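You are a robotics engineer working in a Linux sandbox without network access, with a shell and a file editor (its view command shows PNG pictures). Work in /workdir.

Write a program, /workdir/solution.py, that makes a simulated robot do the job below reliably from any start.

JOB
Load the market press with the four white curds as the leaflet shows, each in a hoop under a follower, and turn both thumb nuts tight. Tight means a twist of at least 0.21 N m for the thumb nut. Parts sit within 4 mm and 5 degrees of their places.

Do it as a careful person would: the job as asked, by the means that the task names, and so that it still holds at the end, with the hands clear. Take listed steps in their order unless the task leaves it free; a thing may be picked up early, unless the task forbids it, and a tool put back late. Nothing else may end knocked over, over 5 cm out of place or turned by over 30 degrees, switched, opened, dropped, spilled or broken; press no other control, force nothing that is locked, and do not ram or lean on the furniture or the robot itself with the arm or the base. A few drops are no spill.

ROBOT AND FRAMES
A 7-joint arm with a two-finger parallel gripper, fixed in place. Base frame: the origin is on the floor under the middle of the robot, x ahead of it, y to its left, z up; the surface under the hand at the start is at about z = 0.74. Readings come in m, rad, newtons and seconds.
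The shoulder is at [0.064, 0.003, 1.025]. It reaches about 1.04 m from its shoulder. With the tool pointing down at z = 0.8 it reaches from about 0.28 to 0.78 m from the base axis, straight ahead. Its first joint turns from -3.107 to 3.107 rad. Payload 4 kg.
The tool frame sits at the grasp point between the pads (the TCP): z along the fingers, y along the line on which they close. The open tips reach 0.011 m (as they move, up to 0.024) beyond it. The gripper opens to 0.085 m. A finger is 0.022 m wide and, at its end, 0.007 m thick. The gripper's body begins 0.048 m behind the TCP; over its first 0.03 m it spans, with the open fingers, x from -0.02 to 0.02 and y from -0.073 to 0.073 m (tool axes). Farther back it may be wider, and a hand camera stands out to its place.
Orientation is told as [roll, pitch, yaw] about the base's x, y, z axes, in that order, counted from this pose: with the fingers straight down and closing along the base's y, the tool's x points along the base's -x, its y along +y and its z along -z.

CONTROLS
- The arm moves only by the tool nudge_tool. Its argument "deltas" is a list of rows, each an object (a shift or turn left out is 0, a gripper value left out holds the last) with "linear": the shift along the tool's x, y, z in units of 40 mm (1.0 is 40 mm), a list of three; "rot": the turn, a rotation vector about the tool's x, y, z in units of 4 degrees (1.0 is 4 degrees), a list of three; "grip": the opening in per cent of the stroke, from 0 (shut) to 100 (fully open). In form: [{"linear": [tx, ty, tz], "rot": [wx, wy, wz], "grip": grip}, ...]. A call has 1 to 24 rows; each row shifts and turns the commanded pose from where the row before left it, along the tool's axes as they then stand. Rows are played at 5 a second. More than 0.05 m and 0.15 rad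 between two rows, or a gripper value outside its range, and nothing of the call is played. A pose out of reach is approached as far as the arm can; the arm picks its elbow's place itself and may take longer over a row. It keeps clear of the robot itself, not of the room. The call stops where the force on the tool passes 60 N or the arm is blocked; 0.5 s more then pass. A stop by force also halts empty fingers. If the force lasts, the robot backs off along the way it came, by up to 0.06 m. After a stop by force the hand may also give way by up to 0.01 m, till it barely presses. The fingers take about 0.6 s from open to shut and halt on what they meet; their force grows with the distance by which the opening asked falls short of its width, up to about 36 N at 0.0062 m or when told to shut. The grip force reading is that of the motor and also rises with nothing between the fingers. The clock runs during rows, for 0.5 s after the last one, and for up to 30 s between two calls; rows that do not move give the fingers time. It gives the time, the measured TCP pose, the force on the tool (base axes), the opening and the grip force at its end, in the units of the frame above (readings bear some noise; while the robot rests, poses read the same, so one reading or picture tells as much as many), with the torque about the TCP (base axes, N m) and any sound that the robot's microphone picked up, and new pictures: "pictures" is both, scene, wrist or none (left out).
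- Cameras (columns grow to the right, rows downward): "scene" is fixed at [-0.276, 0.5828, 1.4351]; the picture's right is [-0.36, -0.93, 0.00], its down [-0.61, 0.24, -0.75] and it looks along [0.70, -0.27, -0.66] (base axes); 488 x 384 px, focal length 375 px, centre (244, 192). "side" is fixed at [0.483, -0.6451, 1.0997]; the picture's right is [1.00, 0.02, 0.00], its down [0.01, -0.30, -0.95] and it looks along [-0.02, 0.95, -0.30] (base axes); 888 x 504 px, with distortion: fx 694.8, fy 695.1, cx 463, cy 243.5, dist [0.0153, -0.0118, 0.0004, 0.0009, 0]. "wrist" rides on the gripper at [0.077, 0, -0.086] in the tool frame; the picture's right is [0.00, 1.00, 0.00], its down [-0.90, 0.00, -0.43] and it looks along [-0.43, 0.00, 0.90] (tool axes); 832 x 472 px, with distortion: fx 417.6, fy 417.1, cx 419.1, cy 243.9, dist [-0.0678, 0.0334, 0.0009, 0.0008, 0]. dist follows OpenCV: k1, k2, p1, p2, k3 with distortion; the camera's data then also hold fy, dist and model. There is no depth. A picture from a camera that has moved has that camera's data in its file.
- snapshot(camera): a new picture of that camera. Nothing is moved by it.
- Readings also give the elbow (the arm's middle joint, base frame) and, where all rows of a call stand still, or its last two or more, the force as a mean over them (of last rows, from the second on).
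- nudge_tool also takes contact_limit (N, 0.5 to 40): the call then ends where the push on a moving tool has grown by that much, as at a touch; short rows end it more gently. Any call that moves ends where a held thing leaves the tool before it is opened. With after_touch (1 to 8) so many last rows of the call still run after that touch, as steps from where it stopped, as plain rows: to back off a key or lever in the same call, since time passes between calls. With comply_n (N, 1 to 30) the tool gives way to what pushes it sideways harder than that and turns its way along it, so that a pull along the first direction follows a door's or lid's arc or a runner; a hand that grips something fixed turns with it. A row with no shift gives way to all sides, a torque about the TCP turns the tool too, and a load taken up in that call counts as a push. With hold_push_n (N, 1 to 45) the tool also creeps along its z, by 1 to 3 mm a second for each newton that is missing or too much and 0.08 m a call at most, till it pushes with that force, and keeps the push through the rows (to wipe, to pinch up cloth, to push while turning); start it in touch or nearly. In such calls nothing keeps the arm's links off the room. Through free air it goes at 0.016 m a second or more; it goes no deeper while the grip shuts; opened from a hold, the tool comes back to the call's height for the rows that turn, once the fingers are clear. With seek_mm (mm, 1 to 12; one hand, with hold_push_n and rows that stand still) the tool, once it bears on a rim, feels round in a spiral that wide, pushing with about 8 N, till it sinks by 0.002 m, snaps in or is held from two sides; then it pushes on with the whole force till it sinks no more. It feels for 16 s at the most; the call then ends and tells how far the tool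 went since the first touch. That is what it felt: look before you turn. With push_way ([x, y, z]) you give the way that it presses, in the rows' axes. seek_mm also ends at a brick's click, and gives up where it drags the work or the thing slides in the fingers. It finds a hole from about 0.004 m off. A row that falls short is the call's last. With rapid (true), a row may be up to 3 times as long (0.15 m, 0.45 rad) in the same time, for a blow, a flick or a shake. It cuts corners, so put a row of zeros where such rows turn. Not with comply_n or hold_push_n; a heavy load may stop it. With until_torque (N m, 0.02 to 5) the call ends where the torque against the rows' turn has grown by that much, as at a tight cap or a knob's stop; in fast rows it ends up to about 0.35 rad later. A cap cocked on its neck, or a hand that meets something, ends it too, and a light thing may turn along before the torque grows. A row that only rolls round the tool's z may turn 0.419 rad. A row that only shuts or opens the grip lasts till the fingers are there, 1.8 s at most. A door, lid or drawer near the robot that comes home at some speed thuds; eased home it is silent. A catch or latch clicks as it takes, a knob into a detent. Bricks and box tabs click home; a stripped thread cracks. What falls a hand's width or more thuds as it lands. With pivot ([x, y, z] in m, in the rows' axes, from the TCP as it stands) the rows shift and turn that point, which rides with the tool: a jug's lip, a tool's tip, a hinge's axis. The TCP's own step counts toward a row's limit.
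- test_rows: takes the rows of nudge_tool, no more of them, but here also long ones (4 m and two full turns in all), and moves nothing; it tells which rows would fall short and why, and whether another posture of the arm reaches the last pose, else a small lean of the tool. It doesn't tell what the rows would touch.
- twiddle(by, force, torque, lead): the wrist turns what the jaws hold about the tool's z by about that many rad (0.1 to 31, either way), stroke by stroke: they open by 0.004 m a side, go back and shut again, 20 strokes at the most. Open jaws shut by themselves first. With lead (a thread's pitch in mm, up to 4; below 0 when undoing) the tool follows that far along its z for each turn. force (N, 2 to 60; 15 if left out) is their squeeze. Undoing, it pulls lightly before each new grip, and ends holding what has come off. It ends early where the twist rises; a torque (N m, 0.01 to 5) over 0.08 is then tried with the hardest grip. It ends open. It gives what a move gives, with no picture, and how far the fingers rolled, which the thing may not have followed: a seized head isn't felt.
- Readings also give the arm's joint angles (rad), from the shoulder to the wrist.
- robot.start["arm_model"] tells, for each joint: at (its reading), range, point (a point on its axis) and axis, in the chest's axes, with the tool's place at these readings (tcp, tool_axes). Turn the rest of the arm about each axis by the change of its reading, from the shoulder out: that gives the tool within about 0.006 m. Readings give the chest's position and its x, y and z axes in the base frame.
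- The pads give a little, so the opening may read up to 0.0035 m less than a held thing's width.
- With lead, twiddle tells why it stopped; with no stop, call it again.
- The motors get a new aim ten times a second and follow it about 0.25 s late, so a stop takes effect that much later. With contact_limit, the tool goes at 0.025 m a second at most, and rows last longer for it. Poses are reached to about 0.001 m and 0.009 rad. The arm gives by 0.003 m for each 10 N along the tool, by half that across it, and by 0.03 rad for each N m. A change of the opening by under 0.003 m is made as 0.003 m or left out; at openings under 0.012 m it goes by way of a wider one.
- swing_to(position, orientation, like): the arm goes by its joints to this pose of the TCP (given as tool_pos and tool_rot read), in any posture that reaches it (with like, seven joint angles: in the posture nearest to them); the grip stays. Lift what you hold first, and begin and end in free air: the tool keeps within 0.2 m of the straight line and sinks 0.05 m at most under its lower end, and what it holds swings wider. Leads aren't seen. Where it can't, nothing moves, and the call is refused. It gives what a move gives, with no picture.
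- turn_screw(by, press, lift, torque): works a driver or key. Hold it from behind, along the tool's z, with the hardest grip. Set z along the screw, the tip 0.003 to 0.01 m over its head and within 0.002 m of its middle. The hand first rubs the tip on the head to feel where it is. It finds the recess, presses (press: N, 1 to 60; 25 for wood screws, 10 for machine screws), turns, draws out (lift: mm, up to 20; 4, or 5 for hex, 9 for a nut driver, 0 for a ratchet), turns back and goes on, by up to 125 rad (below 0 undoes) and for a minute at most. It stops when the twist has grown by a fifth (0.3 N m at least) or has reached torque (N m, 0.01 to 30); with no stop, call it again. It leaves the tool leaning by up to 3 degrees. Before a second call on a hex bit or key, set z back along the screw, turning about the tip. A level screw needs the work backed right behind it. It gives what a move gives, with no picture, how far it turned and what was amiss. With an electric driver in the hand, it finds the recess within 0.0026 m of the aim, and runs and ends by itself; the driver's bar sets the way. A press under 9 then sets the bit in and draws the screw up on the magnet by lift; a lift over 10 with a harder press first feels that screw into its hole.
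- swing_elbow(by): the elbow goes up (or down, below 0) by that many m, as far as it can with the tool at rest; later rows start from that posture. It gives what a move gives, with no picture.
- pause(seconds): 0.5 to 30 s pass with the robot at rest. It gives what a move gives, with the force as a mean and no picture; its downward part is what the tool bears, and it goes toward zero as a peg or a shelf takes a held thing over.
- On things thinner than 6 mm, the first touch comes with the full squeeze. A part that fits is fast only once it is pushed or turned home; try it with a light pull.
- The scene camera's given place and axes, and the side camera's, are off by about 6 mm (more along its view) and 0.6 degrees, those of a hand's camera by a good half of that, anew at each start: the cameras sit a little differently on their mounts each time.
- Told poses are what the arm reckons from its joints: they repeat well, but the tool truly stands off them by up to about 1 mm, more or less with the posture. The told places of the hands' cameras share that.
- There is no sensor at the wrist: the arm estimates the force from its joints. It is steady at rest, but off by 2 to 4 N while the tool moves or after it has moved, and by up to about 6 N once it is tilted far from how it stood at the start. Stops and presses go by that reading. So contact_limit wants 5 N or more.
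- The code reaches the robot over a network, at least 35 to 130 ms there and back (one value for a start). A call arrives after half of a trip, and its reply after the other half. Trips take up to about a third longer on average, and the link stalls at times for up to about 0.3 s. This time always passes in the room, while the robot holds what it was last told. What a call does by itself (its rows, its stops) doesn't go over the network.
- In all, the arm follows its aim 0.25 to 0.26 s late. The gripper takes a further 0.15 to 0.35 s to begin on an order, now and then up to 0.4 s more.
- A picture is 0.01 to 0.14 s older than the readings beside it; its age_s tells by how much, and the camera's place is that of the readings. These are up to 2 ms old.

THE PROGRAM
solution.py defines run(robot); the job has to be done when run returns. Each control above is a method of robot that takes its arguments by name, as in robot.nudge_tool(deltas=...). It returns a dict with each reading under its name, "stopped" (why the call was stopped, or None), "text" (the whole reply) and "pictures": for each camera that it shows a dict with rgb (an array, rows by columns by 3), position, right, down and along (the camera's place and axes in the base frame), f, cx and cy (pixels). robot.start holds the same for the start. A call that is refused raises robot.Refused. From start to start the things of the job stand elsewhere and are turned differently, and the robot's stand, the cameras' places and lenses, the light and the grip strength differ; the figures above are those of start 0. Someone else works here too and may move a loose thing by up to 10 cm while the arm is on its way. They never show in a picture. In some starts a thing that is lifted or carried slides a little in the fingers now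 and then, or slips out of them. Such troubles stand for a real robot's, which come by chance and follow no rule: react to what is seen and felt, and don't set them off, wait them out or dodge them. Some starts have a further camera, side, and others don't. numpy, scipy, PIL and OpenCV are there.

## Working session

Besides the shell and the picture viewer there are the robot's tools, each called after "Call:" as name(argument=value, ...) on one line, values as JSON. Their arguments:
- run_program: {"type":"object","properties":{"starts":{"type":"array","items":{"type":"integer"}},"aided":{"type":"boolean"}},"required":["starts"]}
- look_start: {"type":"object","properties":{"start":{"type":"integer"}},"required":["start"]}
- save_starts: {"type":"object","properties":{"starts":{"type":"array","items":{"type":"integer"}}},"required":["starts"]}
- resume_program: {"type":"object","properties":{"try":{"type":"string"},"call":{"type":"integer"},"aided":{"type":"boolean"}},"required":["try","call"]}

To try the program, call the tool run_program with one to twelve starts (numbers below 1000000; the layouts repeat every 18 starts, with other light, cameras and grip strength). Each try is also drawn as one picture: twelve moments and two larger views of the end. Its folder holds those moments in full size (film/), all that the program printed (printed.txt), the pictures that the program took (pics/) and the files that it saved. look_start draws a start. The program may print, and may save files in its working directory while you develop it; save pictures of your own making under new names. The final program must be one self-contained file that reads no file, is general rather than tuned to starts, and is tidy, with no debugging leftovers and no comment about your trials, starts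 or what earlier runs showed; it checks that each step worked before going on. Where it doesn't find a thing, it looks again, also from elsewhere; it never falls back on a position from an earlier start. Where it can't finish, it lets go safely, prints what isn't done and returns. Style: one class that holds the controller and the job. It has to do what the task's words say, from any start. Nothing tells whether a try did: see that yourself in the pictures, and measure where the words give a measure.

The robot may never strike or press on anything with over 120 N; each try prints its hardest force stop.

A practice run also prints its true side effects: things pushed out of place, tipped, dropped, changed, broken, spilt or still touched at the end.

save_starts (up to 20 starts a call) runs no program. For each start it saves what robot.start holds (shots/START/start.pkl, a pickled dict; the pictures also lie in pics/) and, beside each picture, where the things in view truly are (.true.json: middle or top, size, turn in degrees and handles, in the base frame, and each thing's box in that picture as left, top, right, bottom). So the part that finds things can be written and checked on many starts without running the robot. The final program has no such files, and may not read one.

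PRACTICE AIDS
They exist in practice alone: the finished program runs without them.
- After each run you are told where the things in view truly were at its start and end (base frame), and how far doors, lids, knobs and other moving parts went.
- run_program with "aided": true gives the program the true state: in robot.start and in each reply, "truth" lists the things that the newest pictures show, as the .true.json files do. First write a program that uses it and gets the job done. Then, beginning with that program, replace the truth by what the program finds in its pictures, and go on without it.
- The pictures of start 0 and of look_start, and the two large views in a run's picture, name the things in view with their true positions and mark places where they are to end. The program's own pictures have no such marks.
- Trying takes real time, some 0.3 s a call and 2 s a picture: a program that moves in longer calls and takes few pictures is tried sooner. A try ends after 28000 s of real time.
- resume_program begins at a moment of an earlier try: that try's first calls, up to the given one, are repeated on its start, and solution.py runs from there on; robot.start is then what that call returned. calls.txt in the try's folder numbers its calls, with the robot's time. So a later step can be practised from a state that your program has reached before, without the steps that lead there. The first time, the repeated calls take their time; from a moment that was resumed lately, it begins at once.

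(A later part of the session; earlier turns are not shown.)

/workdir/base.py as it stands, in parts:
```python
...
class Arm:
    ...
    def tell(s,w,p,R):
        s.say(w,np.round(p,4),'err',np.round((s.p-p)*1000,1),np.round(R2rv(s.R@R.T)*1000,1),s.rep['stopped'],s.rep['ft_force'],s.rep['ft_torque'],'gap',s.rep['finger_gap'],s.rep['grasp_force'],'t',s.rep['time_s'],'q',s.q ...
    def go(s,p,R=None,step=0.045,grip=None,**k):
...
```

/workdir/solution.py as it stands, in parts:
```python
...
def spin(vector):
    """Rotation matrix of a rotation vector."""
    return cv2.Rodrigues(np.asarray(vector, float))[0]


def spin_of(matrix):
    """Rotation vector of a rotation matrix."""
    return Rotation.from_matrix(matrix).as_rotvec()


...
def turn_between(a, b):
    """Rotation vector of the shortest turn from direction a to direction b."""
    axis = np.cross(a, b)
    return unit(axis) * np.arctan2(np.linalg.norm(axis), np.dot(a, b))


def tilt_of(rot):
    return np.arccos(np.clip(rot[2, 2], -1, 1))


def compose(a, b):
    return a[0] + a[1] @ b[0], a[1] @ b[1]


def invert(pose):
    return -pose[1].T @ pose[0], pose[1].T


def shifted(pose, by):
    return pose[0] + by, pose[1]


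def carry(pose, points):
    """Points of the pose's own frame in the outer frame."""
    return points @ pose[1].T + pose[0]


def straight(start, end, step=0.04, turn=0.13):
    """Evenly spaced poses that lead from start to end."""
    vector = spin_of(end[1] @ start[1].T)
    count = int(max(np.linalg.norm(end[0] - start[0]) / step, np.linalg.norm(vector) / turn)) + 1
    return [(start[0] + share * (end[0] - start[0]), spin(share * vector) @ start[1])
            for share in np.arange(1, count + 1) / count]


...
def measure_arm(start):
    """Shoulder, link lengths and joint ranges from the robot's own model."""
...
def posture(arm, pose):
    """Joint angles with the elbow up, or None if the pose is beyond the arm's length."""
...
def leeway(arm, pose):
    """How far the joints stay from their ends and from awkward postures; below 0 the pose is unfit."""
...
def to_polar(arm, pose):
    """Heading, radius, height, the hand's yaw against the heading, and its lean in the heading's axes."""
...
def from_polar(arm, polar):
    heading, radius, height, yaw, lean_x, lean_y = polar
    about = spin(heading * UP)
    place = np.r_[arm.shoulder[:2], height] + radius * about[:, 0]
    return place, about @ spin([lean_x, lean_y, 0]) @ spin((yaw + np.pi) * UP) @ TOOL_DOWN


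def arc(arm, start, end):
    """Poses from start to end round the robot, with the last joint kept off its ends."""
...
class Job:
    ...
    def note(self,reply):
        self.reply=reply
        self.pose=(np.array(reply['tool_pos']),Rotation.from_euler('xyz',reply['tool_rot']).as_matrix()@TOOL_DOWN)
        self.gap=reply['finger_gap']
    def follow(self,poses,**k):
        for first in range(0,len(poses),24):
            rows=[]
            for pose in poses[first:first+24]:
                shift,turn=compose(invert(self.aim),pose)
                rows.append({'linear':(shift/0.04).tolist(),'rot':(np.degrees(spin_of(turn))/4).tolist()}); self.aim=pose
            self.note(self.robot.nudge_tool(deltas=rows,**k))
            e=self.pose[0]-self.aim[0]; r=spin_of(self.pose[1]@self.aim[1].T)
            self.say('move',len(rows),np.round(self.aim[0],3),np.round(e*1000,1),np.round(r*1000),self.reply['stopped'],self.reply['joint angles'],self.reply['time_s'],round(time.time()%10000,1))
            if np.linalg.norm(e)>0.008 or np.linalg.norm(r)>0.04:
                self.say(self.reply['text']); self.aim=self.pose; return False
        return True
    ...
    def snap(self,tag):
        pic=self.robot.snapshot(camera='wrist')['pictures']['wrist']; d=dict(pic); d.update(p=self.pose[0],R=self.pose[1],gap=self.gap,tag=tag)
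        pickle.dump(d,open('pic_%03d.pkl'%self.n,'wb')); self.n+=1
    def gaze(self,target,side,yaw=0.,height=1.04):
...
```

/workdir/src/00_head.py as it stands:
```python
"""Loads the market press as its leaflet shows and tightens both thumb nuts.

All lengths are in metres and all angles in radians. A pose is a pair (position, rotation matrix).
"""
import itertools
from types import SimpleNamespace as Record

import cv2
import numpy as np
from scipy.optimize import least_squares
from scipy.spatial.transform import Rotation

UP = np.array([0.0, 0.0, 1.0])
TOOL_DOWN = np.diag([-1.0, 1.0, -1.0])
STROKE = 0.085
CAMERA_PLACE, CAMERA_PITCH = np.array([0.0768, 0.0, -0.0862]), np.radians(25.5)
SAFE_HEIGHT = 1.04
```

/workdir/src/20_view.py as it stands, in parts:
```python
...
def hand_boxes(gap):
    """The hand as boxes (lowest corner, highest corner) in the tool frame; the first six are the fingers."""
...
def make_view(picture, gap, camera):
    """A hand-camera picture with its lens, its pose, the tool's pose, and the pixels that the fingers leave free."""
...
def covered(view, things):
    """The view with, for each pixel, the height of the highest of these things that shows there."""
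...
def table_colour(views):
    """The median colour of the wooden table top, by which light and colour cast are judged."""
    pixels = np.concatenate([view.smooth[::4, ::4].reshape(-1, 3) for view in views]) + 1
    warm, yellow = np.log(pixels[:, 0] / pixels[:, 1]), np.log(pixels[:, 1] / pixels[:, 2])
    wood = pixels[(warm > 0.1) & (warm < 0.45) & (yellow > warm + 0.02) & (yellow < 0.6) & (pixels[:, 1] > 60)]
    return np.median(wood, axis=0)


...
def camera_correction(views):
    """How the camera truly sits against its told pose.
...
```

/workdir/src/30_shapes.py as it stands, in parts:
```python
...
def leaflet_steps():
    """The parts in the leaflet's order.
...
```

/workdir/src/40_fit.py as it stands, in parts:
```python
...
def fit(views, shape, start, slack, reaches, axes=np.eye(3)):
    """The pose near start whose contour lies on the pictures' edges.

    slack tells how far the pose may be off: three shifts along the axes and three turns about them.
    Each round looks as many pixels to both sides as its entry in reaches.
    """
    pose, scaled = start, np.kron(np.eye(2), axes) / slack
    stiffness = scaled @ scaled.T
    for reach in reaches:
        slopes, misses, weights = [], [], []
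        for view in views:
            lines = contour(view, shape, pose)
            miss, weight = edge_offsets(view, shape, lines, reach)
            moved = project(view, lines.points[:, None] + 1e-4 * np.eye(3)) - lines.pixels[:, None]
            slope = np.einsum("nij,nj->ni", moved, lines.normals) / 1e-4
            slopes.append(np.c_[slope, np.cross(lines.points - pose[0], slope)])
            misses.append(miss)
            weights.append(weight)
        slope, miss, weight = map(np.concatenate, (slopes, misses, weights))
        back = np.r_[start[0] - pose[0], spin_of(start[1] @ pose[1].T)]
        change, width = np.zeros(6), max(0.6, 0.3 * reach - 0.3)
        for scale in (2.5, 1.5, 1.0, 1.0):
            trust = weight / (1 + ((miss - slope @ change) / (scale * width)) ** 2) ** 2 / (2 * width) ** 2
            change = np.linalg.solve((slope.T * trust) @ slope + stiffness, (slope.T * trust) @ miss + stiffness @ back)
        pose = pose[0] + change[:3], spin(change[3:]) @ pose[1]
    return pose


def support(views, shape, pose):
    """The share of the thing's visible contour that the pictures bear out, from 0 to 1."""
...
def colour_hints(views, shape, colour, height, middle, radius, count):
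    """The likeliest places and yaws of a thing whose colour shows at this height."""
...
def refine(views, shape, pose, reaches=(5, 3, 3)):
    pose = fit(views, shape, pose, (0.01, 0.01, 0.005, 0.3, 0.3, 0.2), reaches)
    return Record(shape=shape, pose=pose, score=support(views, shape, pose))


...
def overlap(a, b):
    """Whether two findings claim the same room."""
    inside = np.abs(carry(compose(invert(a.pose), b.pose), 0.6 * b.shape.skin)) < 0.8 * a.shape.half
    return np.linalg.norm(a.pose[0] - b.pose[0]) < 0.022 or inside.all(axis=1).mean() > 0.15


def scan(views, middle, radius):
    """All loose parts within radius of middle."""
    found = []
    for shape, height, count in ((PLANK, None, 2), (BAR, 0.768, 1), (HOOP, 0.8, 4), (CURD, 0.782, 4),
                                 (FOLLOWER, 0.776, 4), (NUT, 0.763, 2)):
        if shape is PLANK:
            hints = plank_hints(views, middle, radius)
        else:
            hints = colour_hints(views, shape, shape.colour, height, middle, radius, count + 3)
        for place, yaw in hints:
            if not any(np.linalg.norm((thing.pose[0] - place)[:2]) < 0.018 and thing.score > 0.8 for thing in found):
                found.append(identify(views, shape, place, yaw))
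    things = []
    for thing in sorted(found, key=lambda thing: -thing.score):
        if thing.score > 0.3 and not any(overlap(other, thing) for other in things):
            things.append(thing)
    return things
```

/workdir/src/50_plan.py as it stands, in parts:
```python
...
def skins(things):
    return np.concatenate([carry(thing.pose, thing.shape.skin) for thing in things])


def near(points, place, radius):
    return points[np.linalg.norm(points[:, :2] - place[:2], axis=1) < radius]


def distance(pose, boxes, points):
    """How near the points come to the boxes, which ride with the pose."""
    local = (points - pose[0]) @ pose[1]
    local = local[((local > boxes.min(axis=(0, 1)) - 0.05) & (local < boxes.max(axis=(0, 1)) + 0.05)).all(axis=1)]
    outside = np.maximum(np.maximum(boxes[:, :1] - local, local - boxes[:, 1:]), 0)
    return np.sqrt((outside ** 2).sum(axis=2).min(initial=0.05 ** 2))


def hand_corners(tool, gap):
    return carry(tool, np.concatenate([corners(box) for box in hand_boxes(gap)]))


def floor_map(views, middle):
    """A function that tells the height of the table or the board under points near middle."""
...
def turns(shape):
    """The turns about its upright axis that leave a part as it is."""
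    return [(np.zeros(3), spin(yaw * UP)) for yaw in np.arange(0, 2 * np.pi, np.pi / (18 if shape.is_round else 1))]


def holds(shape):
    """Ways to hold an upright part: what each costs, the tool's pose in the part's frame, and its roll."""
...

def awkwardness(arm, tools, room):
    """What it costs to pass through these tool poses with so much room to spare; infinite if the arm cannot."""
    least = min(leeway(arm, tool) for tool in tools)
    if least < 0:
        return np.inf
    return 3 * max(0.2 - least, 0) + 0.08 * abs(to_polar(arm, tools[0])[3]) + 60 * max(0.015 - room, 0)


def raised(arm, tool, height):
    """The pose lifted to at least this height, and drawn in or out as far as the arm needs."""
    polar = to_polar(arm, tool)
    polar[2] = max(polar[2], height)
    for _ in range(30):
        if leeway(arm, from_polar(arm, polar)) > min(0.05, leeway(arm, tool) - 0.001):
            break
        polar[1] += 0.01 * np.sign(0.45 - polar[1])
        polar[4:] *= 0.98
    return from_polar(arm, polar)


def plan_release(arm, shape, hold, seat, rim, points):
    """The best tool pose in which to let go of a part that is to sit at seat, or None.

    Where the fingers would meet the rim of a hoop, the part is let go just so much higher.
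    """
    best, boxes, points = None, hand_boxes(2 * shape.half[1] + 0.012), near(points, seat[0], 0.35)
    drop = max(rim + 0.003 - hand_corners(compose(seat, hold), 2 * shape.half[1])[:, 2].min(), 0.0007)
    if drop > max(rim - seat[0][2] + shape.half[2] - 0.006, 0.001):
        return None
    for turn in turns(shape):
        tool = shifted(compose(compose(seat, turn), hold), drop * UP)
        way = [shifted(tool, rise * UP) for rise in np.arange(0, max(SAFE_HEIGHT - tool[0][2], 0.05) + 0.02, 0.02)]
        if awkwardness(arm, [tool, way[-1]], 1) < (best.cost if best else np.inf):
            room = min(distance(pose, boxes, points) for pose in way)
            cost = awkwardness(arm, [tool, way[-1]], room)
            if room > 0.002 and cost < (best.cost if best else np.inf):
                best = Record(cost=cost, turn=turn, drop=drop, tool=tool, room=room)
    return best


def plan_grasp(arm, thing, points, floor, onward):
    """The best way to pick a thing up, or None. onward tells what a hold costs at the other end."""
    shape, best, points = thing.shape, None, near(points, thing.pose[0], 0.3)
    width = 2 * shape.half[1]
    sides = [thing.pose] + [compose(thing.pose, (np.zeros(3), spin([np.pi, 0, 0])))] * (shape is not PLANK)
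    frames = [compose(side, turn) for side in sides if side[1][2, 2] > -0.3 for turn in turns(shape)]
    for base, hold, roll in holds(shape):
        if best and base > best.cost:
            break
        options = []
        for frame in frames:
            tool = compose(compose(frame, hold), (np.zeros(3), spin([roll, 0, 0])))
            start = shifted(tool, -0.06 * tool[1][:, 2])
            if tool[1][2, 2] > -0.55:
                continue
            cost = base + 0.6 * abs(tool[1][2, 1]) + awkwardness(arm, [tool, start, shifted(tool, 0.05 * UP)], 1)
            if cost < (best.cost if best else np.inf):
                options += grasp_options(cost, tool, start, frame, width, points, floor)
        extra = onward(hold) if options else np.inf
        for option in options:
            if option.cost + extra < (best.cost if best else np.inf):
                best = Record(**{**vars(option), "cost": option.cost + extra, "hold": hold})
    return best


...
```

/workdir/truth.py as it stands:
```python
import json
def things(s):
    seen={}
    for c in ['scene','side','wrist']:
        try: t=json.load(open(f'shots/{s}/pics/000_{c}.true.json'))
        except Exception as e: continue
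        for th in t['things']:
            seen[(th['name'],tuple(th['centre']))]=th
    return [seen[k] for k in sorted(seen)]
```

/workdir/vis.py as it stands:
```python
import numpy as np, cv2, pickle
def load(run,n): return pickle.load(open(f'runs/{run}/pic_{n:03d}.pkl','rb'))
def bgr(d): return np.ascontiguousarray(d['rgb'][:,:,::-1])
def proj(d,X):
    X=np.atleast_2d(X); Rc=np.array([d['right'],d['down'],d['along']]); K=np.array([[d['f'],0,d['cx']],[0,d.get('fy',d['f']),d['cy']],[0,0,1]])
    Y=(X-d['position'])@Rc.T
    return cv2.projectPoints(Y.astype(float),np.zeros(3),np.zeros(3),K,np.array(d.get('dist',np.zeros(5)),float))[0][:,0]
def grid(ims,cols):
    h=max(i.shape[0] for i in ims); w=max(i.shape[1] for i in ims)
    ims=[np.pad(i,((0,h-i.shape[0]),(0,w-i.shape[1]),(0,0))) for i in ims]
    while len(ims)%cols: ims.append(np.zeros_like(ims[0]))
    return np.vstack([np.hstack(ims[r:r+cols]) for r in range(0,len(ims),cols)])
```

```bash
cd /workdir && sed -i 's/np.array(\[0.0768, 0.0, -0.0862\])/np.array([0.0768, 0.0, -0.087])/' src/00_head.py && cat > src/60_job.py <<'EOF'


# ---------------------------------------------------------------- the job

class MarketPress:
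    """Moves the arm, keeps track of the things on the table, and builds the press step by step.

    A step that goes wrong raises RuntimeError; the hand then gets clear and the step is tried anew.
    """

    def __init__(self, robot):
        self.robot, self.arm = robot, measure_arm(robot.start)
        self.camera = Record(correction=(np.zeros(3), np.eye(3)), table=np.ones(3), margin=41)
        self.steps, self.built, self.loose = leaflet_steps(), [], []
        self.stand = self.leaflet = self.held = None
        self.note(robot.start)
        self.aim = self.pose

    # ------------------------------------------------------------ moving and looking

    def note(self, reply):
        self.reply, self.gap = reply, reply["finger_gap"]
        self.pose = np.array(reply["tool_pos"]), Rotation.from_euler("xyz", reply["tool_rot"]).as_matrix() @ TOOL_DOWN

    def follow(self, poses, **options):
        """Goes through the poses and tells whether the last one was reached."""
        for first in range(0, len(poses), 24):
            rows = []
            for pose in poses[first:first + 24]:
                shift, turn = compose(invert(self.aim), pose)
                rows.append({"linear": (shift / 0.04).tolist(), "rot": (np.degrees(spin_of(turn)) / 4).tolist()})
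                self.aim = pose
            self.note(self.robot.nudge_tool(deltas=rows, **options))
            astray = (np.linalg.norm(self.pose[0] - self.aim[0]) > 0.008
                      or np.linalg.norm(spin_of(self.pose[1] @ self.aim[1].T)) > 0.05)
            if self.reply["stopped"] or astray:
                self.say("halt", self.reply["text"])  #D
                self.aim = self.pose
                return False
        return True

    def move(self, poses):
        if not self.follow(poses):
            raise RuntimeError(f"the arm did not get through ({self.reply['stopped'] or 'out of reach'})")

    def feel(self, goal, step=0.005, limit=8):
        """Goes straight to the goal, slowly, and stops at a touch; tells whether the way was free."""
        return self.follow(straight(self.aim, goal, step), contact_limit=limit)

    def grip(self, opening):
        self.note(self.robot.nudge_tool(deltas=[{"grip": float(np.clip(100 * opening / STROKE, 0, 100))}, {}, {}]))
        self.say("grip", round(opening, 4), self.gap, self.reply["grasp_force"])  #D

    def swing(self, goal):
        """Goes to the goal by the joints, which also brings the elbow up."""
        self.note(self.robot.swing_to(position=goal[0].tolist(), like=posture(self.arm, goal).tolist(),
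                                      orientation=Rotation.from_matrix(goal[1] @ TOOL_DOWN).as_euler("xyz").tolist()))
        self.aim = self.pose

    def travel(self, goal):
        """Goes up, over everything, and down to the goal."""
        points = skins([thing for thing in (self.stand, self.leaflet) if thing]) if self.stand else np.zeros((0, 3))
        for height in SAFE_HEIGHT + np.array([0, 0.03, 0.06, 0.1]):
            start, end = raised(self.arm, self.aim, height), raised(self.arm, goal, height)
            cruise = arc(self.arm, start, end)
            if min(self.room(tool, points) for tool in cruise) > 0.02:
                break
        self.move(straight(self.aim, start) + cruise + straight(end, goal))

    def room(self, tool, points):
        """How near the hand and what it holds come to the points."""
        room = distance(tool, hand_boxes(self.gap), points)
        if self.held:
            half = self.held.shape.half
            room = min(room, distance(compose(tool, self.held.grip), np.array([[-half, half]]), points))
        return room

    def snap(self):
        self.note(self.robot.pause(seconds=0.5))
        return self.robot.snapshot(camera="wrist")["pictures"]["wrist"]

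    def look(self):
        """A view from where the hand is; later moves count from the pose that it tells."""
        view = make_view(self.snap(), self.gap, self.camera)
        self.aim = view.tool
        return view

    def gaze(self, target, side, yaw=0.0, height=SAFE_HEIGHT):
        """A pose from which the camera sees the target clear of the fingers, so far to one side of the picture."""
        heading, radius = to_polar(self.arm, (target, TOOL_DOWN))[:2]
        for lean in np.arange(0, 0.8, 0.1):
            rot = from_polar(self.arm, [heading, radius, 0, yaw, 0, lean * np.sign(0.45 - radius)])[1]
            sight, eye = rot @ (-0.33, side, 1), rot @ CAMERA_PLACE
            pose = target - eye + sight * (height + eye[2] - target[2]) / sight[2], rot
            if leeway(self.arm, pose) > 0.1:
                break
        return raised(self.arm, pose, height)

    def look_from(self, pose):
        self.travel(pose)
        return self.look()

    # ------------------------------------------------------------ finding things

    def overview_poses(self):
        headings = [-0.6, 0.05, 0.7, 1.35][::1 if to_polar(self.arm, self.aim)[0] < 0.4 else -1]
        return [from_polar(self.arm, [heading, 0.48, 1.17, 0, 0, -0.3]) for heading in headings]

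    def survey(self):
        """Looks over the whole table and round the stand, and learns from it how the camera sits."""
        self.move(straight(self.aim, shifted(self.aim, (1.1 - self.aim[0][2]) * UP)))
        poses = self.overview_poses()
        self.swing(poses[0])
        shots = []
        for pose in poses:
            self.travel(pose)
            shots.append((self.snap(), self.gap))
        self.camera.table = table_colour([make_view(*shot, self.camera) for shot in shots])
        place, yaw = self.only_hint([make_view(*shot, self.camera) for shot in shots], STAND)
        for turn in (-1.9, -0.6, 0.6, 1.9):
            self.travel(self.gaze(place + 0.08 * UP, 0, turn, 1.1))
            shots.append((self.snap(), self.gap))
        self.camera.correction = camera_correction([make_view(*shot, self.camera) for shot in shots])
        self.camera.margin = 7
        self.overview = [make_view(*shot, self.camera) for shot in shots]
        self.stand = Record(shape=STAND, pose=(place, spin(yaw * UP)))
        self.check_stand(self.overview[4:], (14, 14, 10, 8, 5, 3, 3))
        place, yaw = self.only_hint(self.overview, LEAFLET)
        self.leaflet = Record(shape=LEAFLET, pose=(place, spin(yaw * UP)))
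        self.update(self.overview, self.stand.pose[0], 0.7)

    def only_hint(self, views, shape):
        hints = colour_hints(views, shape, "white", TABLE + 0.007, np.array([0.45, 0.1]), 0.6, 1)
        if not hints:
            raise RuntimeError(f"the {shape.name} was not found")
        return np.r_[hints[0][0][:2], TABLE], hints[0][1]

    def check_stand(self, views, reaches=(8, 5, 3, 3)):
        """Measures the stand anew by its rods and its tray."""
        views = [covered(view, self.built + self.in_hand(view)) for view in views]
        pose = fit(views, STAND, self.stand.pose, (0.01, 0.01, 0.0005, 0.0005, 0.0005, 0.1), reaches)
        score = support(views, STAND, pose)
        self.say("stand", self.change(pose, self.stand.pose), round(score, 2))  #D
        if score < 0.5:
            raise RuntimeError("the stand is not where it was")
        self.stand.pose = pose

    def in_hand(self, view):
        return [Record(shape=self.held.shape, pose=compose(view.tool, self.held.grip))] if self.held else []

    def update(self, views, middle, radius):
        """Replaces what is known of the loose parts within radius of middle by what the views show."""
        found = [thing for thing in scan(views, middle, radius)
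                 if not any(overlap(part, thing) for part in self.built)]
        self.loose = found + [thing for thing in self.loose if np.linalg.norm((thing.pose[0] - middle)[:2]) > radius - 0.01
                              and not any(overlap(other, thing) for other in found)]
        self.show(found)  #D

    def obstacles(self, besides=None):
        return skins([thing for thing in self.loose + self.built + [self.stand, self.leaflet] if thing is not besides])

    def find(self, shape):
        """A loose part of this shape as it lies now, and the two views that show it."""
        for _ in range(4):
            known = [thing for thing in self.loose if thing.shape is shape]
            if not known:
                self.update([self.look_from(pose) for pose in self.overview_poses()], self.stand.pose[0], 0.7)
                continue
            guess = max(known, key=lambda thing: min(thing.score, 0.7) - tilt_from_upright(thing) / 20).pose[0]
            poses = sorted((self.gaze(guess, side) for side in (-0.33, 0.33)),
                           key=lambda pose: np.linalg.norm(pose[0] - self.aim[0]))
            self.travel(poses[0])
            if abs(self.reply["joint angles"][2]) > 0.25:
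                self.swing(poses[0])
            views = [self.look(), self.look_from(poses[1])]
            self.update(views, guess, 0.15)
            there = [thing for thing in self.loose if thing.shape is shape and np.linalg.norm(thing.pose[0] - guess) < 0.04]
            if there:
                return there[0], views
        raise RuntimeError(f"no {shape.name} was found")

    # ------------------------------------------------------------ picking up

    def seat(self, step):
        """Where the step's part belongs, going by the part or the rods that guide it."""
        pose = compose(self.stand.pose, (step.place, np.eye(3)))
        if step.guide is None:
            return pose
        guide, aside = self.built[step.guide].pose, step.place - self.steps[step.guide].place
        along = guide[1][:, 0] * np.sign(guide[1][:, 0] @ pose[1][:, 0])
        return np.r_[(guide[0] + aside[0] * along)[:2], pose[0][2]], pose[1]

    def release_for(self, step, hold):
        rim = TABLE + step.mouth if step.shape in (CURD, FOLLOWER) else 0.0
        return plan_release(self.arm, step.shape, hold, self.seat(step), rim, self.obstacles())

    def pick(self, step):
        """Finds the step's part, takes it and lifts it."""
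        shape = step.shape
        thing, views = self.find(shape)
        floor, costs = floor_map(views, thing.pose[0]), {}

        def onward(hold):
            if id(hold) not in costs:
                release = self.release_for(step, hold)
                costs[id(hold)] = release.cost if release else 4.0
            return costs[id(hold)]

        grasp = plan_grasp(self.arm, thing, self.obstacles(thing), floor, onward)
        if grasp is None:
            raise RuntimeError(f"the hand does not get at the {shape.name}")
        self.say("grasp", shape.name, round(grasp.cost, 2), round(grasp.room, 4), grasp.opening, to_polar(self.arm, grasp.tool), grasp.hold[0], spin_of(TOOL_DOWN @ grasp.hold[1]))  #D
        self.travel(grasp.start)
        self.grip(grasp.opening)
        views.append(self.look())
        seen = refine(views, shape, thing.pose, (10, 7, 5, 3, 3))
        self.say("close", self.change(seen.pose, thing.pose), round(seen.score, 2), round(support(views[-1:], shape, seen.pose), 2))  #D
        if support(views[-1:], shape, seen.pose) < 0.35:
            raise RuntimeError(f"the {shape.name} is not where it was")
        change = compose(seen.pose, invert(thing.pose))
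        tool = shifted(grasp.tool, carry(change, grasp.tool[0]) - grasp.tool[0])
        self.move(straight(self.aim, shifted(tool, grasp.start[0] - grasp.tool[0])))
        if not self.feel(tool):
            raise RuntimeError(f"the hand met something on its way to the {shape.name}")
        self.look()  #D
        self.grip(2 * shape.half[1] - shape.squeeze)
        self.loose.remove(thing)
        self.held = Record(shape=shape, grip=invert(grasp.hold))
        if not -0.006 < self.gap - 2 * shape.half[1] < 0.003:
            raise RuntimeError(f"the fingers did not shut on the {shape.name}")
        self.move(straight(self.aim, shifted(self.aim, 0.05 * UP), 0.01))

    def check_grip(self, view):
        """Measures how the part sits in the hand."""
        shape = self.held.shape
        pose = fit([view], shape, compose(view.tool, self.held.grip), (0.01, 0.002, 0.01, 0.02, 0.3, 0.02),
                   (30, 30, 20, 12, 8, 5, 3, 3), view.tool[1])
        grip, score = compose(invert(view.tool), pose), support([view], shape, pose)
        self.say("in hand", self.change(grip, self.held.grip), round(score, 2), grip[0] * 1000)  #D
        self.held.grip = grip

    # ------------------------------------------------------------ putting in place

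    def check_guide(self, step, views):
        """Measures anew what the step's part has to find."""
        if step.guide is None:
            return self.check_stand(views)
        guide = self.built[step.guide]
        others = [thing for thing in self.built + [self.stand] if thing is not guide]
        views = [covered(view, others + self.in_hand(view)) for view in views]
        pose = fit(views, guide.shape, guide.pose, (0.005, 0.005, 0.0005, 0.005, 0.005, 0.05), (8, 5, 3, 3))
        score = support(views, guide.shape, pose)
        self.say("guide", self.change(pose, guide.pose), round(score, 2))  #D
        guide.pose = pose

    def line_up(self, step):
        """Brings the part just over its seat; gives the tool's pose for letting go."""
        shape = step.shape
        release = self.release_for(step, invert(self.held.grip))
        if release is None:
            raise RuntimeError(f"the {shape.name} cannot be put in place with this hold")
        self.say("release", round(release.cost, 2), round(release.room, 4), round(release.drop, 4), to_polar(self.arm, release.tool))  #D
        over = shifted(release.tool, (SAFE_HEIGHT - release.tool[0][2]) * UP)
        if step.guide is None:
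            ahead = 0.0 if shape is NUT else 0.04
            spots = [compose(over, (np.array([ahead, side, -0.02]), np.eye(3))) for side in (-0.12, 0.12)]
        else:
            spots = [over]
        views = [self.look_from(raised(self.arm, spot, SAFE_HEIGHT)) for spot in spots]
        for rise in (0.02, 0.008):
            self.check_grip(views[-1])
            self.check_guide(step, views)
            tool = self.tool_for(step, release)
            bottom = self.seat(step)[0][2] + release.drop - shape.half[2] - HUB * (shape is NUT)
            hover = shifted(tool, (TABLE + step.mouth + rise - bottom) * UP)
            self.move(straight(self.aim, shifted(hover, max(self.aim[0][2] - hover[0][2], 0) * UP)))
            self.move(straight(self.aim, hover, 0.03))
            views.append(self.look())
        self.check_grip(views[-1])
        tool = self.tool_for(step, release)
        self.say("last error", self.change(shifted(tool, (self.aim[0][2] - tool[0][2]) * UP), self.aim))  #D
        return tool

    def tool_for(self, step, release):
        """The tool pose, next to the planned one, that has the part as it is now held upright over its seat."""
        seat, part = self.seat(step), compose(release.tool, self.held.grip)
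        rot = spin(turn_between(part[1][:, 2], UP)) @ part[1]
        if not step.shape.is_round:
            rot = spin(turn_between(rot[:, 0], seat[1][:, 0] * np.sign(rot[:, 0] @ seat[1][:, 0]))) @ rot
        return compose((seat[0] + release.drop * UP, rot), invert(self.held.grip))

    def let_go(self):
        """Opens the fingers a little and draws the hand up."""
        self.held = None
        self.grip(self.gap + 0.014)
        self.move(straight(self.aim, shifted(self.aim, 0.04 * UP), 0.01))

    def put(self, step):
        """Lowers the held part onto its seat and checks that it sits there."""
        shape = step.shape
        tool = self.line_up(step)
        self.move(straight(self.aim, shifted(tool, (self.aim[0][2] - tool[0][2]) * UP)))
        free = self.feel(tool)
        self.say("lowered", free, self.change(self.pose, tool), self.reply["ft_force"])  #D
        if self.pose[0][2] - tool[0][2] > 0.003:
            raise RuntimeError(f"the {shape.name} caught on its way down")
        self.check_grip(self.look())
        self.let_go()
        views = [self.look(), self.look_from(raised(self.arm, self.aim, SAFE_HEIGHT))]
        seat = self.seat(step)
        seen = refine([covered(view, self.built + [self.stand]) for view in views], shape, seat, (8, 5, 3, 3))
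        self.say("placed", self.change(seen.pose, seat), round(seen.score, 2))  #D
        self.built.append(Record(shape=shape, pose=seat))

    def run(self):
        self.survey()
        self.resume()

    def resume(self):
        for step in self.steps[len(self.built):-2]:
            self.mark()  #D
            self.pick(step)
            self.put(step)
        self.mark()  #D


def run(robot):
    MarketPress(robot).run()
EOF
cat >> src/40_fit.py <<'EOF'


def tilt_from_upright(thing):
    return np.arccos(min(abs(thing.pose[1][2, 2]), 1))
EOF
sed -i 's/if thing.score > 0.3 and not any/if thing.score > 0.55 and not any/' src/40_fit.py
cat > dev.py <<'EOF'

# ================================================================ dev layer
import pickle, time, traceback, base64, os
np.set_printoptions(suppress=True, linewidth=200, precision=3)
SHAPES = {s.name: s for s in (PLANK, BAR, HOOP, CURD, FOLLOWER, NUT, STAND, LEAFLET)}
class Spy:
    def __init__(self, robot): self._r = robot; self.calls = 0; self.start = robot.start; self.Refused = robot.Refused; self.truth = robot.start.get('truth')
    def __getattr__(self, name):
        f = getattr(self._r, name)
        def call(**k):
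            r = f(**k); self.calls += 1
            if r.get('truth'): self.truth = r['truth']
            return r
        return call
def pack(t): return None if t is None else {**vars(t), 'shape': t.shape.name}
def unpack(d): return None if d is None else Record(**{**d, 'shape': SHAPES[d['shape']]})
class Dev(MarketPress):
    def __init__(self, robot):
        self.log = open('log.txt', 'w'); self.n = 0; self.t0 = time.time(); self.tag = ''
        super().__init__(Spy(robot))
    def say(self, *a): print('[%d %.0fs]' % (self.robot.calls, self.reply['time_s']), *a, file=self.log, flush=True)
    def change(self, a, b): return '%s %s' % (np.round((a[0] - b[0]) * 1000, 1), np.round(np.degrees(spin_of(a[1] @ b[1].T)), 1))
    def show(self, things):
        self.say('seen', '; '.join('%s %s t%.0f %.2f' % (t.shape.name, np.round(t.pose[0] * 1000).astype(int), np.degrees(tilt_of(t.pose[1])), t.score) for t in things))
    def state(self):
        return dict(camera=vars(self.camera), built=[pack(t) for t in self.built], loose=[pack(t) for t in self.loose], stand=pack(self.stand), leaflet=pack(self.leaflet), held=pack(self.held), aim=self.aim, calls=self.robot.calls)
    def restore(self, d):
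        self.camera = Record(**d['camera']); self.built = [unpack(t) for t in d['built']]; self.loose = [unpack(t) for t in d['loose']]
        self.stand, self.leaflet, self.held, self.aim = unpack(d['stand']), unpack(d['leaflet']), unpack(d['held']), d['aim']
        self.robot.calls = d['calls']
    def mark(self):
        self.say('==== step', len(self.built), 'real %.0f' % (time.time() - self.t0))
        pickle.dump(self.state(), open('state_%d.pkl' % self.robot.calls, 'wb'))
    def snap(self):
        pic = super().snap(); d = dict(pic)
        d['png'] = cv2.imencode('.png', np.asarray(d.pop('rgb'), np.uint8))[1]
        d.update(gap=self.gap, state=self.state(), truth=self.robot.truth, who=[f.name for f in traceback.extract_stack()[-6:-1]])
        pickle.dump(d, open('pic_%03d.pkl' % self.n, 'wb')); self.say('pic', self.n); self.n += 1
        return pic
def run(robot):
    job = Dev(robot)
    try:
        if STATE: job.restore(pickle.loads(base64.b64decode(STATE)))
        EXPERIMENT(job)
    except Exception:
        job.say(traceback.format_exc()); print(traceback.format_exc()[-600:])
    job.say('end real %.0f' % (time.time() - job.t0))
def EXPERIMENT(job):
    job.resume() if STATE else job.run()
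EOF
cat > build.py <<'EOF'
"""build.py final | dev [state.pkl] [experiment.py]"""
import sys,glob,base64,re
src=''.join(open(f).read() for f in sorted(glob.glob('src/*.py')))
if sys.argv[1]=='final':
    src=''.join(l for l in src.splitlines(True) if not l.rstrip().endswith('#D'))
else:
    src+=open('dev.py').read(); st=None
    for a in sys.argv[2:]:
        if a.endswith('.pkl'): st=base64.b64encode(open(a,'rb').read())
        else: src+=open(a).read()
    src+='\nSTATE=%r\n'%st
open('solution.py','w').write(src); compile(src,'solution.py','exec'); print(len(src.splitlines()),'lines')
EOF
python3 build.py dev
cat > t_plan.py <<'EOF'
from tv import *
import truth
SH={'drain plank':PLANK,'pressing bar':BAR,'cheese hoop':HOOP,'white curd':CURD,'wooden follower':FOLLOWER}
steps=leaflet_steps()
for s in map(int,sys.argv[1:]):
    st=pickle.load(open(f'shots/{s}/start.pkl','rb')); arm=measure_arm(st); T=truth.things(s); loose=[]
    for t in T:
        c=np.array(t['centre']); R=spin(np.radians(t['yaw'])*UP)
        if t['name']=='press stand': stand=Record(shape=STAND,pose=(c-0.11*UP,R))
        elif t['name'] in SH:
            if t['tilt']>3: c[2]=0.75+t['size'][2]/2
            loose.append(Record(shape=SH[t['name']],pose=(c-0.003*UP*(t['name']=='drain plank'),R)))
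    built=[]; out=[]; t0=time.time()
    for step in steps:
        seat=compose(stand.pose,(step.place,np.eye(3))); rim=TABLE+step.mouth if step.shape in (CURD,FOLLOWER) else 0
        P=skins(built+[stand])
        def onward(h):
            r=plan_release(arm,step.shape,h,seat,rim,P); return r.cost if r else 4
        c=[t for t in loose if t.shape is step.shape]
        if c:
            g=plan_grasp(arm,c[0],skins([t for t in loose if t is not c[0]]+[stand]),lambda p:np.full(len(p),BOARD),onward); loose=[t for t in loose if t is not c[0]]
            if g is None: out.append(step.shape.name[:2]+':NONE(r%.2f)'%np.hypot(*(c[0].pose[0]-arm.shoulder)[:2]))
            else:
                r=plan_release(arm,step.shape,g.hold,seat,rim,P)
                if g.cost>0.6: out.append('%s:%.1f p%.0f x%.0f rm%.0f/%s'%(step.shape.name[:2],g.cost,np.degrees(spin_of(TOOL_DOWN@g.hold[1])[1]),g.hold[0][0]*1000,g.room*1000,r and round(r.room*1000)))
        else:
            c=onward(holds(step.shape)[0][1])
            if c>0.4: out.append(step.shape.name[:2]+' rel %.1f'%c)
        built.append(Record(shape=step.shape,pose=seat))
    print(s,'%.0fs'%(time.time()-t0),' | '.join(out))
EOF
python3 t_plan.py 0 1 2 3 4 5 6 7 8 9 10 11 12 13 14 15 16 17
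```

```text
1226 lines
0 4s pl:1.0 p0 x23 rm4/8 | cu:0.7 p0 x0 rm17/5 | cu:0.6 p0 x0 rm50/5 | ba:0.7 p0 x-27 rm50/6
1 4s pl:0.7 p0 x23 rm8/8 | cu:0.6 p0 x0 rm43/5 | cu:0.6 p0 x0 rm33/5 | ba:0.6 p0 x-27 rm50/6
2 4s pl:0.9 p0 x23 rm9/8 | ba:0.6 p0 x-27 rm50/6
3 3s ba:1.0 p0 x-27 rm50/6
4 3s ho:0.9 p25 x5 rm32/18 | cu:0.6 p0 x0 rm37/5 | cu:0.6 p0 x0 rm50/5 | pl:2.3 p16 x3 rm43/5 | ho:0.9 p25 x5 rm33/28 | ba:0.6 p0 x-27 rm50/6 | th rel 4.0
5 3s pl:1.3 p0 x23 rm1/8 | cu:0.6 p0 x0 rm50/5 | cu:0.6 p0 x0 rm32/5 | ba:0.6 p0 x-27 rm50/6
6 4s pl:1.0 p0 x23 rm5/8 | cu:0.6 p0 x0 rm44/5 | cu:0.6 p0 x0 rm50/5 | cu:0.6 p0 x0 rm34/5 | cu:0.6 p0 x0 rm50/5 | ba:0.7 p0 x-27 rm50/6
7 4s pl:0.9 p0 x23 rm5/8 | ho:0.8 p-8 x-2 rm31/17 | ba:0.7 p0 x-27 rm50/6
8 4s pl:0.7 p0 x23 rm8/8 | cu:0.6 p0 x0 rm50/5 | cu:0.6 p0 x0 rm50/5 | pl:2.3 p16 x3 rm50/5 | ba:0.6 p0 x-27 rm50/6
9 4s pl:0.7 p0 x23 rm26/8 | cu:0.6 p0 x0 rm30/5 | cu:0.6 p0 x0 rm24/5 | cu:0.6 p0 x0 rm29/5 | cu:0.6 p0 x0 rm29/5 | ba:0.7 p0 x-27 rm50/6
10 3s pl:0.7 p0 x23 rm7/8 | cu:0.6 p0 x0 rm40/5 | cu:0.6 p0 x0 rm33/5 | ho:0.9 p25 x5 rm40/28 | ba:0.6 p0 x-27 rm50/6 | th rel 4.0
11 3s pl:0.7 p0 x23 rm8/8 | cu:0.6 p0 x0 rm27/5 | ba:0.6 p0 x-27 rm50/6
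12 4s pl:1.9 p0 x23 rm2/9 | cu:0.6 p0 x0 rm43/5 | cu:0.6 p0 x0 rm38/5 | cu:0.6 p0 x0 rm29/5 | ba:0.7 p0 x-27 rm50/6
13 5s pl:1.0 p0 x23 rm4/8 | cu:0.6 p0 x0 rm50/5 | cu:0.6 p0 x0 rm50/5 | cu:0.8 p0 x0 rm50/5 | ba:0.7 p0 x-27 rm50/6
14 3s cu:0.6 p0 x0 rm14/5 | ba:0.7 p0 x-27 rm50/6
15 3s pl:1.0 p0 x23 rm5/8 | cu:0.6 p0 x0 rm48/5 | cu:0.6 p0 x0 rm30/5 | pl:2.1 p0 x23 rm50/17 | cu:0.7 p0 x0 rm50/5 | ba:0.7 p0 x-27 rm50/6
16 3s pl:1.2 p0 x23 rm3/8 | cu:0.6 p0 x0 rm26/5 | ba:0.7 p0 x-27 rm50/6
17 3s ho:0.9 p-16 x-3 rm22/20 | pl:0.6 p0 x23 rm50/13 | ho:1.1 p25 x5 rm20/26 | ho:0.7 p16 x3 rm25/20 | fo:0.7 p8 x2 rm50/7 | ba:0.7 p0 x-27 rm50/6 | th rel 4.0
```

```bash
cd /workdir && python3 - <<'EOF'
s=open('src/50_plan.py').read()
a=s.index('def awkwardness'); b=s.index('def raised')
s=s[:a]+'''def awkwardness(arm, tools):
    """What it costs the arm to pass through these tool poses; infinite if it cannot."""
    least = min(leeway(arm, tool) for tool in tools)
    return 3 * max(0.2 - least, 0) + 0.08 * abs(to_polar(arm, tools[0])[3]) if least > 0 else np.inf


'''+s[b:]
a=s.index('def plan_release'); b=s.index('def plan_grasp')
s=s[:a]+'''def plan_release(arm, shape, hold, seat, mouth, points):
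    """The best tool pose in which to let go of a part that is to sit at seat, or None.

    The part comes straight down from above the height mouth. If it goes into a hoop, it is let go
    just so high that the fingers stay clear of the rim.
    """
    best, boxes, points = None, hand_boxes(2 * shape.half[1] + 0.012), near(points, seat[0], 0.35)
    drop, depth = 0.0007, mouth - seat[0][2] + shape.half[2]
    if shape in (CURD, FOLLOWER):
        drop = max(drop, mouth + 0.003 - hand_corners(compose(seat, hold), 2 * shape.half[1])[:, 2].min())
        if drop > depth - 0.006:
            return None
    for turn in turns(shape):
        tool = shifted(compose(compose(seat, turn), hold), drop * UP)
        cost = awkwardness(arm, [tool, shifted(tool, (depth + 0.025) * UP)])
        if cost < (best.cost if best else np.inf):
            way = [shifted(tool, rise * UP) for rise in np.arange(0, SAFE_HEIGHT - tool[0][2], 0.02)]
            fingers, body = (min(distance(pose, part, points) for pose in way) for part in (boxes[:6], boxes[6:]))
            cost += 60 * max(0.005 - fingers, 0) + 60 * max(0.018 - body, 0)
            if fingers > 0.001 and body > 0.003 and cost < (best.cost if best else np.inf):
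                best = Record(cost=cost, drop=drop, tool=tool, room=body)
    return best


'''+s[b:]
s=s.replace("shifted(tool, 0.05 * UP)], 1)","shifted(tool, 0.05 * UP)])")
open('src/50_plan.py','w').write(s)
s=open('src/60_job.py').read()
s=s.replace('''        rim = TABLE + step.mouth if step.shape in (CURD, FOLLOWER) else 0.0
        return plan_release(self.arm, step.shape, hold, self.seat(step), rim, self.obstacles())''','''        return plan_release(self.arm, step.shape, hold, self.seat(step), TABLE + step.mouth, self.obstacles())''')
s=s.replace('''            self.move(straight(self.aim, shifted(hover, max(self.aim[0][2] - hover[0][2], 0) * UP)))
            self.move(straight(self.aim, hover, 0.03))
''','''            over = raised(self.arm, hover, self.aim[0][2])
            self.move(straight(self.aim, over) + straight(over, hover, 0.03))
''')
open('src/60_job.py','w').write(s)
s=open('t_plan.py').read().replace("rim=TABLE+step.mouth if step.shape in (CURD,FOLLOWER) else 0","rim=TABLE+step.mouth")
open('t_plan.py','w').write(s)
EOF
python3 t_plan.py 4 10 15 17; python3 build.py dev
```

```text
4 2s ho:0.9 p25 x5 rm32/18 | pl:2.5 p16 x3 rm43/5 | ho:0.9 p25 x5 rm33/35 | th rel 4.0
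10 2s ho:0.6 p-8 x-2 rm44/17 | ho:0.9 p25 x5 rm40/35
15 3s pl:0.6 p0 x23 rm5/17 | pl:2.1 p0 x23 rm50/17
17 3s ho:0.9 p-16 x-3 rm22/22 | ho:1.1 p25 x5 rm20/41 | ho:0.7 p16 x3 rm25/22
1227 lines
```

Call:
run_program(starts=[0,12], aided=true)

```text
start 0: the program ran to its end; ended at 117 s after 60 calls; force stops 0; side effects: qp drain0 is still touched; picture: runs/006_start0/film.png
truly, at the start (base frame, m): press stand middle [0.432, 0.246, 0.85], turned 142.0 degrees; drain plank middle [0.684, 0.037, 0.76], turned 45.0 degrees; cheese hoop middle [0.245, 0.637, 0.777], turned -50.0 degrees; white curd middle [0.546, -0.007, 0.769], turned -132.0 degrees; wooden follower middle [0.37, 0.47, 0.765], turned 17.0 degrees; cheese hoop middle [0.169, 0.567, 0.777], turned -47.0 degrees; white curd middle [0.52, 0.055, 0.769], turned 143.0 degrees; wooden follower middle [0.289, 0.439, 0.765], turned -47.0 degrees; drain plank middle [0.745, -0.024, 0.76], turned 45.0 degrees; cheese hoop middle [0.347, 0.583, 0.774], turned 95.0 degrees; white curd middle [0.628, 0.097, 0.769], turned -101.0 degrees; wooden follower middle [0.242, 0.369, 0.765], turned -133.0 degrees; cheese hoop middle [0.214, 0.501, 0.777], turned -121.0 degrees; white curd middle [0.645, 0.217, 0.765], turned -20.0 degrees; wooden follower middle [0.166, 0.444, 0.765], turned -47.0 degrees; pressing bar middle [0.113, 0.395, 0.76], turned -47.0 degrees
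truly, at the end (base frame, m): press stand middle [0.432, 0.246, 0.85], turned 142.0 degrees; drain plank middle [0.432, 0.246, 0.759], turned 142.0 degrees; cheese hoop middle [0.245, 0.637, 0.777], turned -50.0 degrees; white curd middle [0.546, -0.007, 0.769], turned -132.0 degrees; wooden follower middle [0.37, 0.47, 0.765], turned 17.0 degrees; cheese hoop middle [0.169, 0.567, 0.777], turned -47.0 degrees; white curd middle [0.52, 0.055, 0.769], turned 143.0 degrees; wooden follower middle [0.289, 0.439, 0.765], turned -47.0 degrees; drain plank middle [0.745, -0.024, 0.76], turned 45.0 degrees; cheese hoop middle [0.347, 0.583, 0.774], turned 95.0 degrees; white curd middle [0.628, 0.097, 0.769], turned -101.0 degrees; wooden follower middle [0.242, 0.369, 0.765], turned -133.0 degrees; cheese hoop middle [0.214, 0.501, 0.777], turned -121.0 degrees; white curd middle [0.645, 0.217, 0.765], turned -20.0 degrees; wooden follower middle [0.166, 0.444, 0.765], turned -47.0 degrees; pressing bar middle [0.113, 0.395, 0.76], turned -47.0 degrees
Traceback (most recent call last):
  File "solution.py", line 1220, in run
    EXPERIMENT(job)
    ~~~~~~~~~~^^^^^
  File "solution.py", line 1225, in EXPERIMENT
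    job.resume() if STATE else job.run()
                               ~~~~~~~^^
  File "solution.py", line 1165, in run
    self.resume()
    ~~~~~~~~~~~^^
  File "solution.py", line 1171, in resume
    self.put(step)
    ~~~~~~~~^^^^^^
  File "solution.py", line 1154, in put
    raise RuntimeError(f"the {shape.name} caught on its way down")
RuntimeError: the plank caught on its way down

start 12: the program ran to its end; ended at 123 s after 60 calls; force stops 0; side effects: qp drain0 is still touched; picture: runs/006_start12/film.png
truly, at the start (base frame, m): press stand middle [0.526, -0.137, 0.85], turned 61.0 degrees; drain plank middle [0.452, -0.462, 0.76], turned -3.0 degrees; cheese hoop middle [0.562, 0.265, 0.777], turned -91.0 degrees; white curd middle [0.354, -0.319, 0.769], turned -82.0 degrees; wooden follower middle [0.528, 0.09, 0.765], turned -91.0 degrees; cheese hoop middle [0.476, 0.267, 0.777], turned -91.0 degrees; white curd middle [0.388, -0.388, 0.769], turned 169.0 degrees; wooden follower middle [0.455, 0.099, 0.765], turned -122.0 degrees; drain plank middle [0.496, -0.539, 0.76], turned -3.0 degrees; cheese hoop middle [0.59, 0.174, 0.777], turned 128.0 degrees; white curd middle [0.502, -0.353, 0.769], turned 156.0 degrees; wooden follower middle [0.387, 0.092, 0.765], turned -91.0 degrees; cheese hoop middle [0.474, 0.179, 0.777], turned -91.0 degrees; white curd middle [0.574, -0.371, 0.769], turned -93.0 degrees; wooden follower middle [0.388, 0.18, 0.765], turned -91.0 degrees; pressing bar middle [0.316, 0.181, 0.76], turned -91.0 degrees
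truly, at the end (base frame, m): press stand middle [0.526, -0.137, 0.85], turned 61.0 degrees; drain plank middle [0.526, -0.138, 0.759], turned -119.0 degrees; cheese hoop middle [0.562, 0.265, 0.777], turned -91.0 degrees; white curd middle [0.354, -0.319, 0.769], turned -82.0 degrees; wooden follower middle [0.528, 0.09, 0.765], turned -91.0 degrees; cheese hoop middle [0.476, 0.267, 0.777], turned -91.0 degrees; white curd middle [0.388, -0.388, 0.769], turned 169.0 degrees; wooden follower middle [0.455, 0.099, 0.765], turned -122.0 degrees; drain plank middle [0.496, -0.539, 0.76], turned -3.0 degrees; cheese hoop middle [0.59, 0.174, 0.777], turned 128.0 degrees; white curd middle [0.502, -0.353, 0.769], turned 156.0 degrees; wooden follower middle [0.387, 0.092, 0.765], turned -91.0 degrees; cheese hoop middle [0.474, 0.179, 0.777], turned -91.0 degrees; white curd middle [0.574, -0.372, 0.769], turned -93.0 degrees; wooden follower middle [0.388, 0.18, 0.765], turned -91.0 degrees; pressing bar middle [0.316, 0.181, 0.76], turned -91.0 degrees
Traceback (most recent call last):
  File "solution.py", line 1220, in run
    EXPERIMENT(job)
    ~~~~~~~~~~^^^^^
  File "solution.py", line 1225, in EXPERIMENT
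    job.resume() if STATE else job.run()
                               ~~~~~~~^^
  File "solution.py", line 1165, in run
    self.resume()
    ~~~~~~~~~~~^^
  File "solution.py", line 1171, in resume
    self.put(step)
    ~~~~~~~~^^^^^^
  File "solution.py", line 1154, in put
    raise RuntimeError(f"the {shape.name} caught on its way down")
RuntimeError: the plank caught on its way down
```

```bash
cd /workdir && cut -c1-700 runs/006_start0/log.txt | grep -v " pic " | head -50; wc -l src/*.py; tail -5 runs/006_start0/calls.txt | cut -c1-200; grep -v " pic " runs/006_start12/log.txt | cut -c1-250 | sed -n 3,22p
```

```text
[27 44s] stand [-1.8  1.1  0.3] [ 0. -0.  2.] 0.83
[27 44s] seen thumb nut [106 544 757] t2 0.95; thumb nut [109 483 760] t3 0.95; hoop [215 501 778] t1 0.94; bar [113 395 759] t5 0.93; hoop [245 637 778] t1 0.89; hoop [348 583 774] t17 0.88; hoop [169 567 778] t1 0.87; plank [686  37 756] t0 0.86; follower [289 439 763] t0 0.84; curd [646 217 766] t22 0.84; follower [242 368 764] t2 0.82; plank [747 -24 757] t1 0.79; curd [522  54 769] t1 0.78; curd [547  -8 769] t2 0.77; follower [166 444 765] t2 0.75; curd [629  97 770] t2 0.74; follower [371 471 765] t1 0.71
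[27 44s] ==== step 0 real 66
[34 71s] seen plank [685  37 757] t0 0.85; plank [746 -25 757] t1 0.84; curd [625  96 771] t25 0.73; curd [519  55 769] t17 0.67; curd [547  -8 770] t1 0.65
[34 71s] grasp plank 0.97 0.0037 0.08 [ 0.082  0.643  0.773 -2.438  0.004 -0.   ] [0.023 0.    0.016] [0. 0. 0.]
[37 81s] grip 0.08 0.0805 0.0
[39 82s] close [0.1 0.4 0. ] [-0.6 -0.7 -0. ] 0.89 1.0
[44 89s] grip 0.044 0.0559 36.0
[45 91s] release 0.16 0.0171 0.0007 [ 0.632  0.44   0.767 -1.295  0.    -0.   ]
[51 100s] in hand [-0.8  0.5  4.1] [ 0.1 -3.6 -0.2] 0.96 [22.233  0.535 19.671]
[51 100s] stand [-0.3  0.3 -0.2] [ 0.   0.  -0.2] 0.88
[54 104s] in hand [-0. -0.  0.] [0.2 0.  0. ] 0.94 [22.22   0.496 19.674]
[54 104s] stand [-0.1 -0.1 -0.3] [ 0. -0. -0.] 0.87
[57 106s] in hand [ 0. -0. -0.] [0.2 0.  0. ] 0.96 [22.222  0.465 19.655]
[57 106s] last error [-0.4 -0.1  0. ] [0.1 0.2 0.3]
[60 117s] halt time_s: 116.8
tool_pos: [0.4131, 0.2611, 0.7745]
tool_rot: [0.009, 0.058, 2.476]
ft_force: [0.9, 1.3, 1.2]
ft_torque: [0.12, 0.21, -0.02]
finger_gap: 0.0559
grasp_force: 36.1
joint angles: [0.688, 0.693, 0.019, 1.881, 0.086, 0.565, -1.41]
elbow: [0.2711, 0.1662, 1.3492]
joints allow a turn about the tool's z of: [2.793, -5.411]
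chest position: [-0.0, 0.0, 1.0247]
chest axes: [[1.0, 0.0, 0.0], [0.0, 1.0, 0.0], [0.0, 0.0, 1.0]]
stopped in row 21: the force on the tool changed by as much as was asked; the commanded pose now lies on the row's line, as far along as the tool got
[60 117s] lowered False [-1.8 -0.2  5.7] [0.1 0.3 0.2] [0.9, 1.3, 1.2]
[60 117s] Traceback (most recent call last):
  File "solution.py", line 1220, in run
    EXPERIMENT(job)
    ~~~~~~~~~~^^^^^
  File "solution.py", line 1225, in EXPERIMENT
    job.resume() if STATE else job.run()
                               ~~~~~~~^^
  File "solution.py", line 1165, in run
    self.resume()
    ~~~~~~~~~~~^^
  File "solution.py", line 1171, in resume
    self.put(step)
    ~~~~~~~~^^^^^^
  File "solution.py", line 1154, in put
    raise RuntimeError(f"the {shape.name} caught on its way down")
RuntimeError: the plank caught on its way down

[60 117s] end real 141
   18 src/00_head.py
  118 src/10_geom.py
  176 src/20_view.py
  146 src/30_shapes.py
  253 src/40_fit.py
  138 src/50_plan.py
  327 src/60_job.py
 1176 total
56 105.7 s pause
57 105.8 s snapshot
58 106.6 s nudge_tool
59 111.9 s nudge_tool
60 116.8 s nudge_tool
[27 46s] ==== step 0 real 70
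[33 73s] seen plank [ 452 -462  757] t0 0.90; curd [ 500 -351  769] t15 0.73; curd [ 387 -385  770] t17 0.72; curd [ 573 -368  768] t16 0.70
[33 73s] grasp plank 0.35 0.0214 0.08 [-0.84   0.622  0.772 -2.354 -0.     0.   ] [0.023 0.    0.016] [0. 0. 0.]
[36 83s] grip 0.08 0.08 0.0
[38 84s] close [ 0.2  0.  -0.1] [-0.2 -0.  -0. ] 0.92 1.0
[43 91s] grip 0.044 0.056 43.7
[44 93s] release 0.17 0.0171 0.0007 [-0.332  0.481  0.766  1.399  0.     0.   ]
[51 107s] in hand [-0.9  0.1 -0.7] [-0.2 -1.  -0.2] 0.97 [22.113  0.099 14.86 ]
[51 107s] stand [-0.1 -0.4 -0.3] [-0. -0.  0.] 0.88
[54 110s] in hand [ 0.  -0.  -0.1] [0.1 0.1 0. ] 0.98 [22.153  0.08  14.768]
[54 110s] stand [ 0.  -0.  -0.1] [-0. -0.  0.] 0.88
[57 112s] in hand [0. 0. 0.] [-0.  0.  0.] 0.97 [22.155  0.083 14.781]
[57 112s] last error [-0.2 -0.5  0. ] [ 0.  -0.  -0.1]
[60 123s] halt time_s: 123.4
tool_pos: [0.5147, -0.1579, 0.7703]
tool_rot: [-0.002, 0.018, -2.084]
ft_force: [-1.7, -1.5, 1.5]
ft_torque: [-0.14, -0.12, -0.2]
finger_gap: 0.056
grasp_force: 43.9
```

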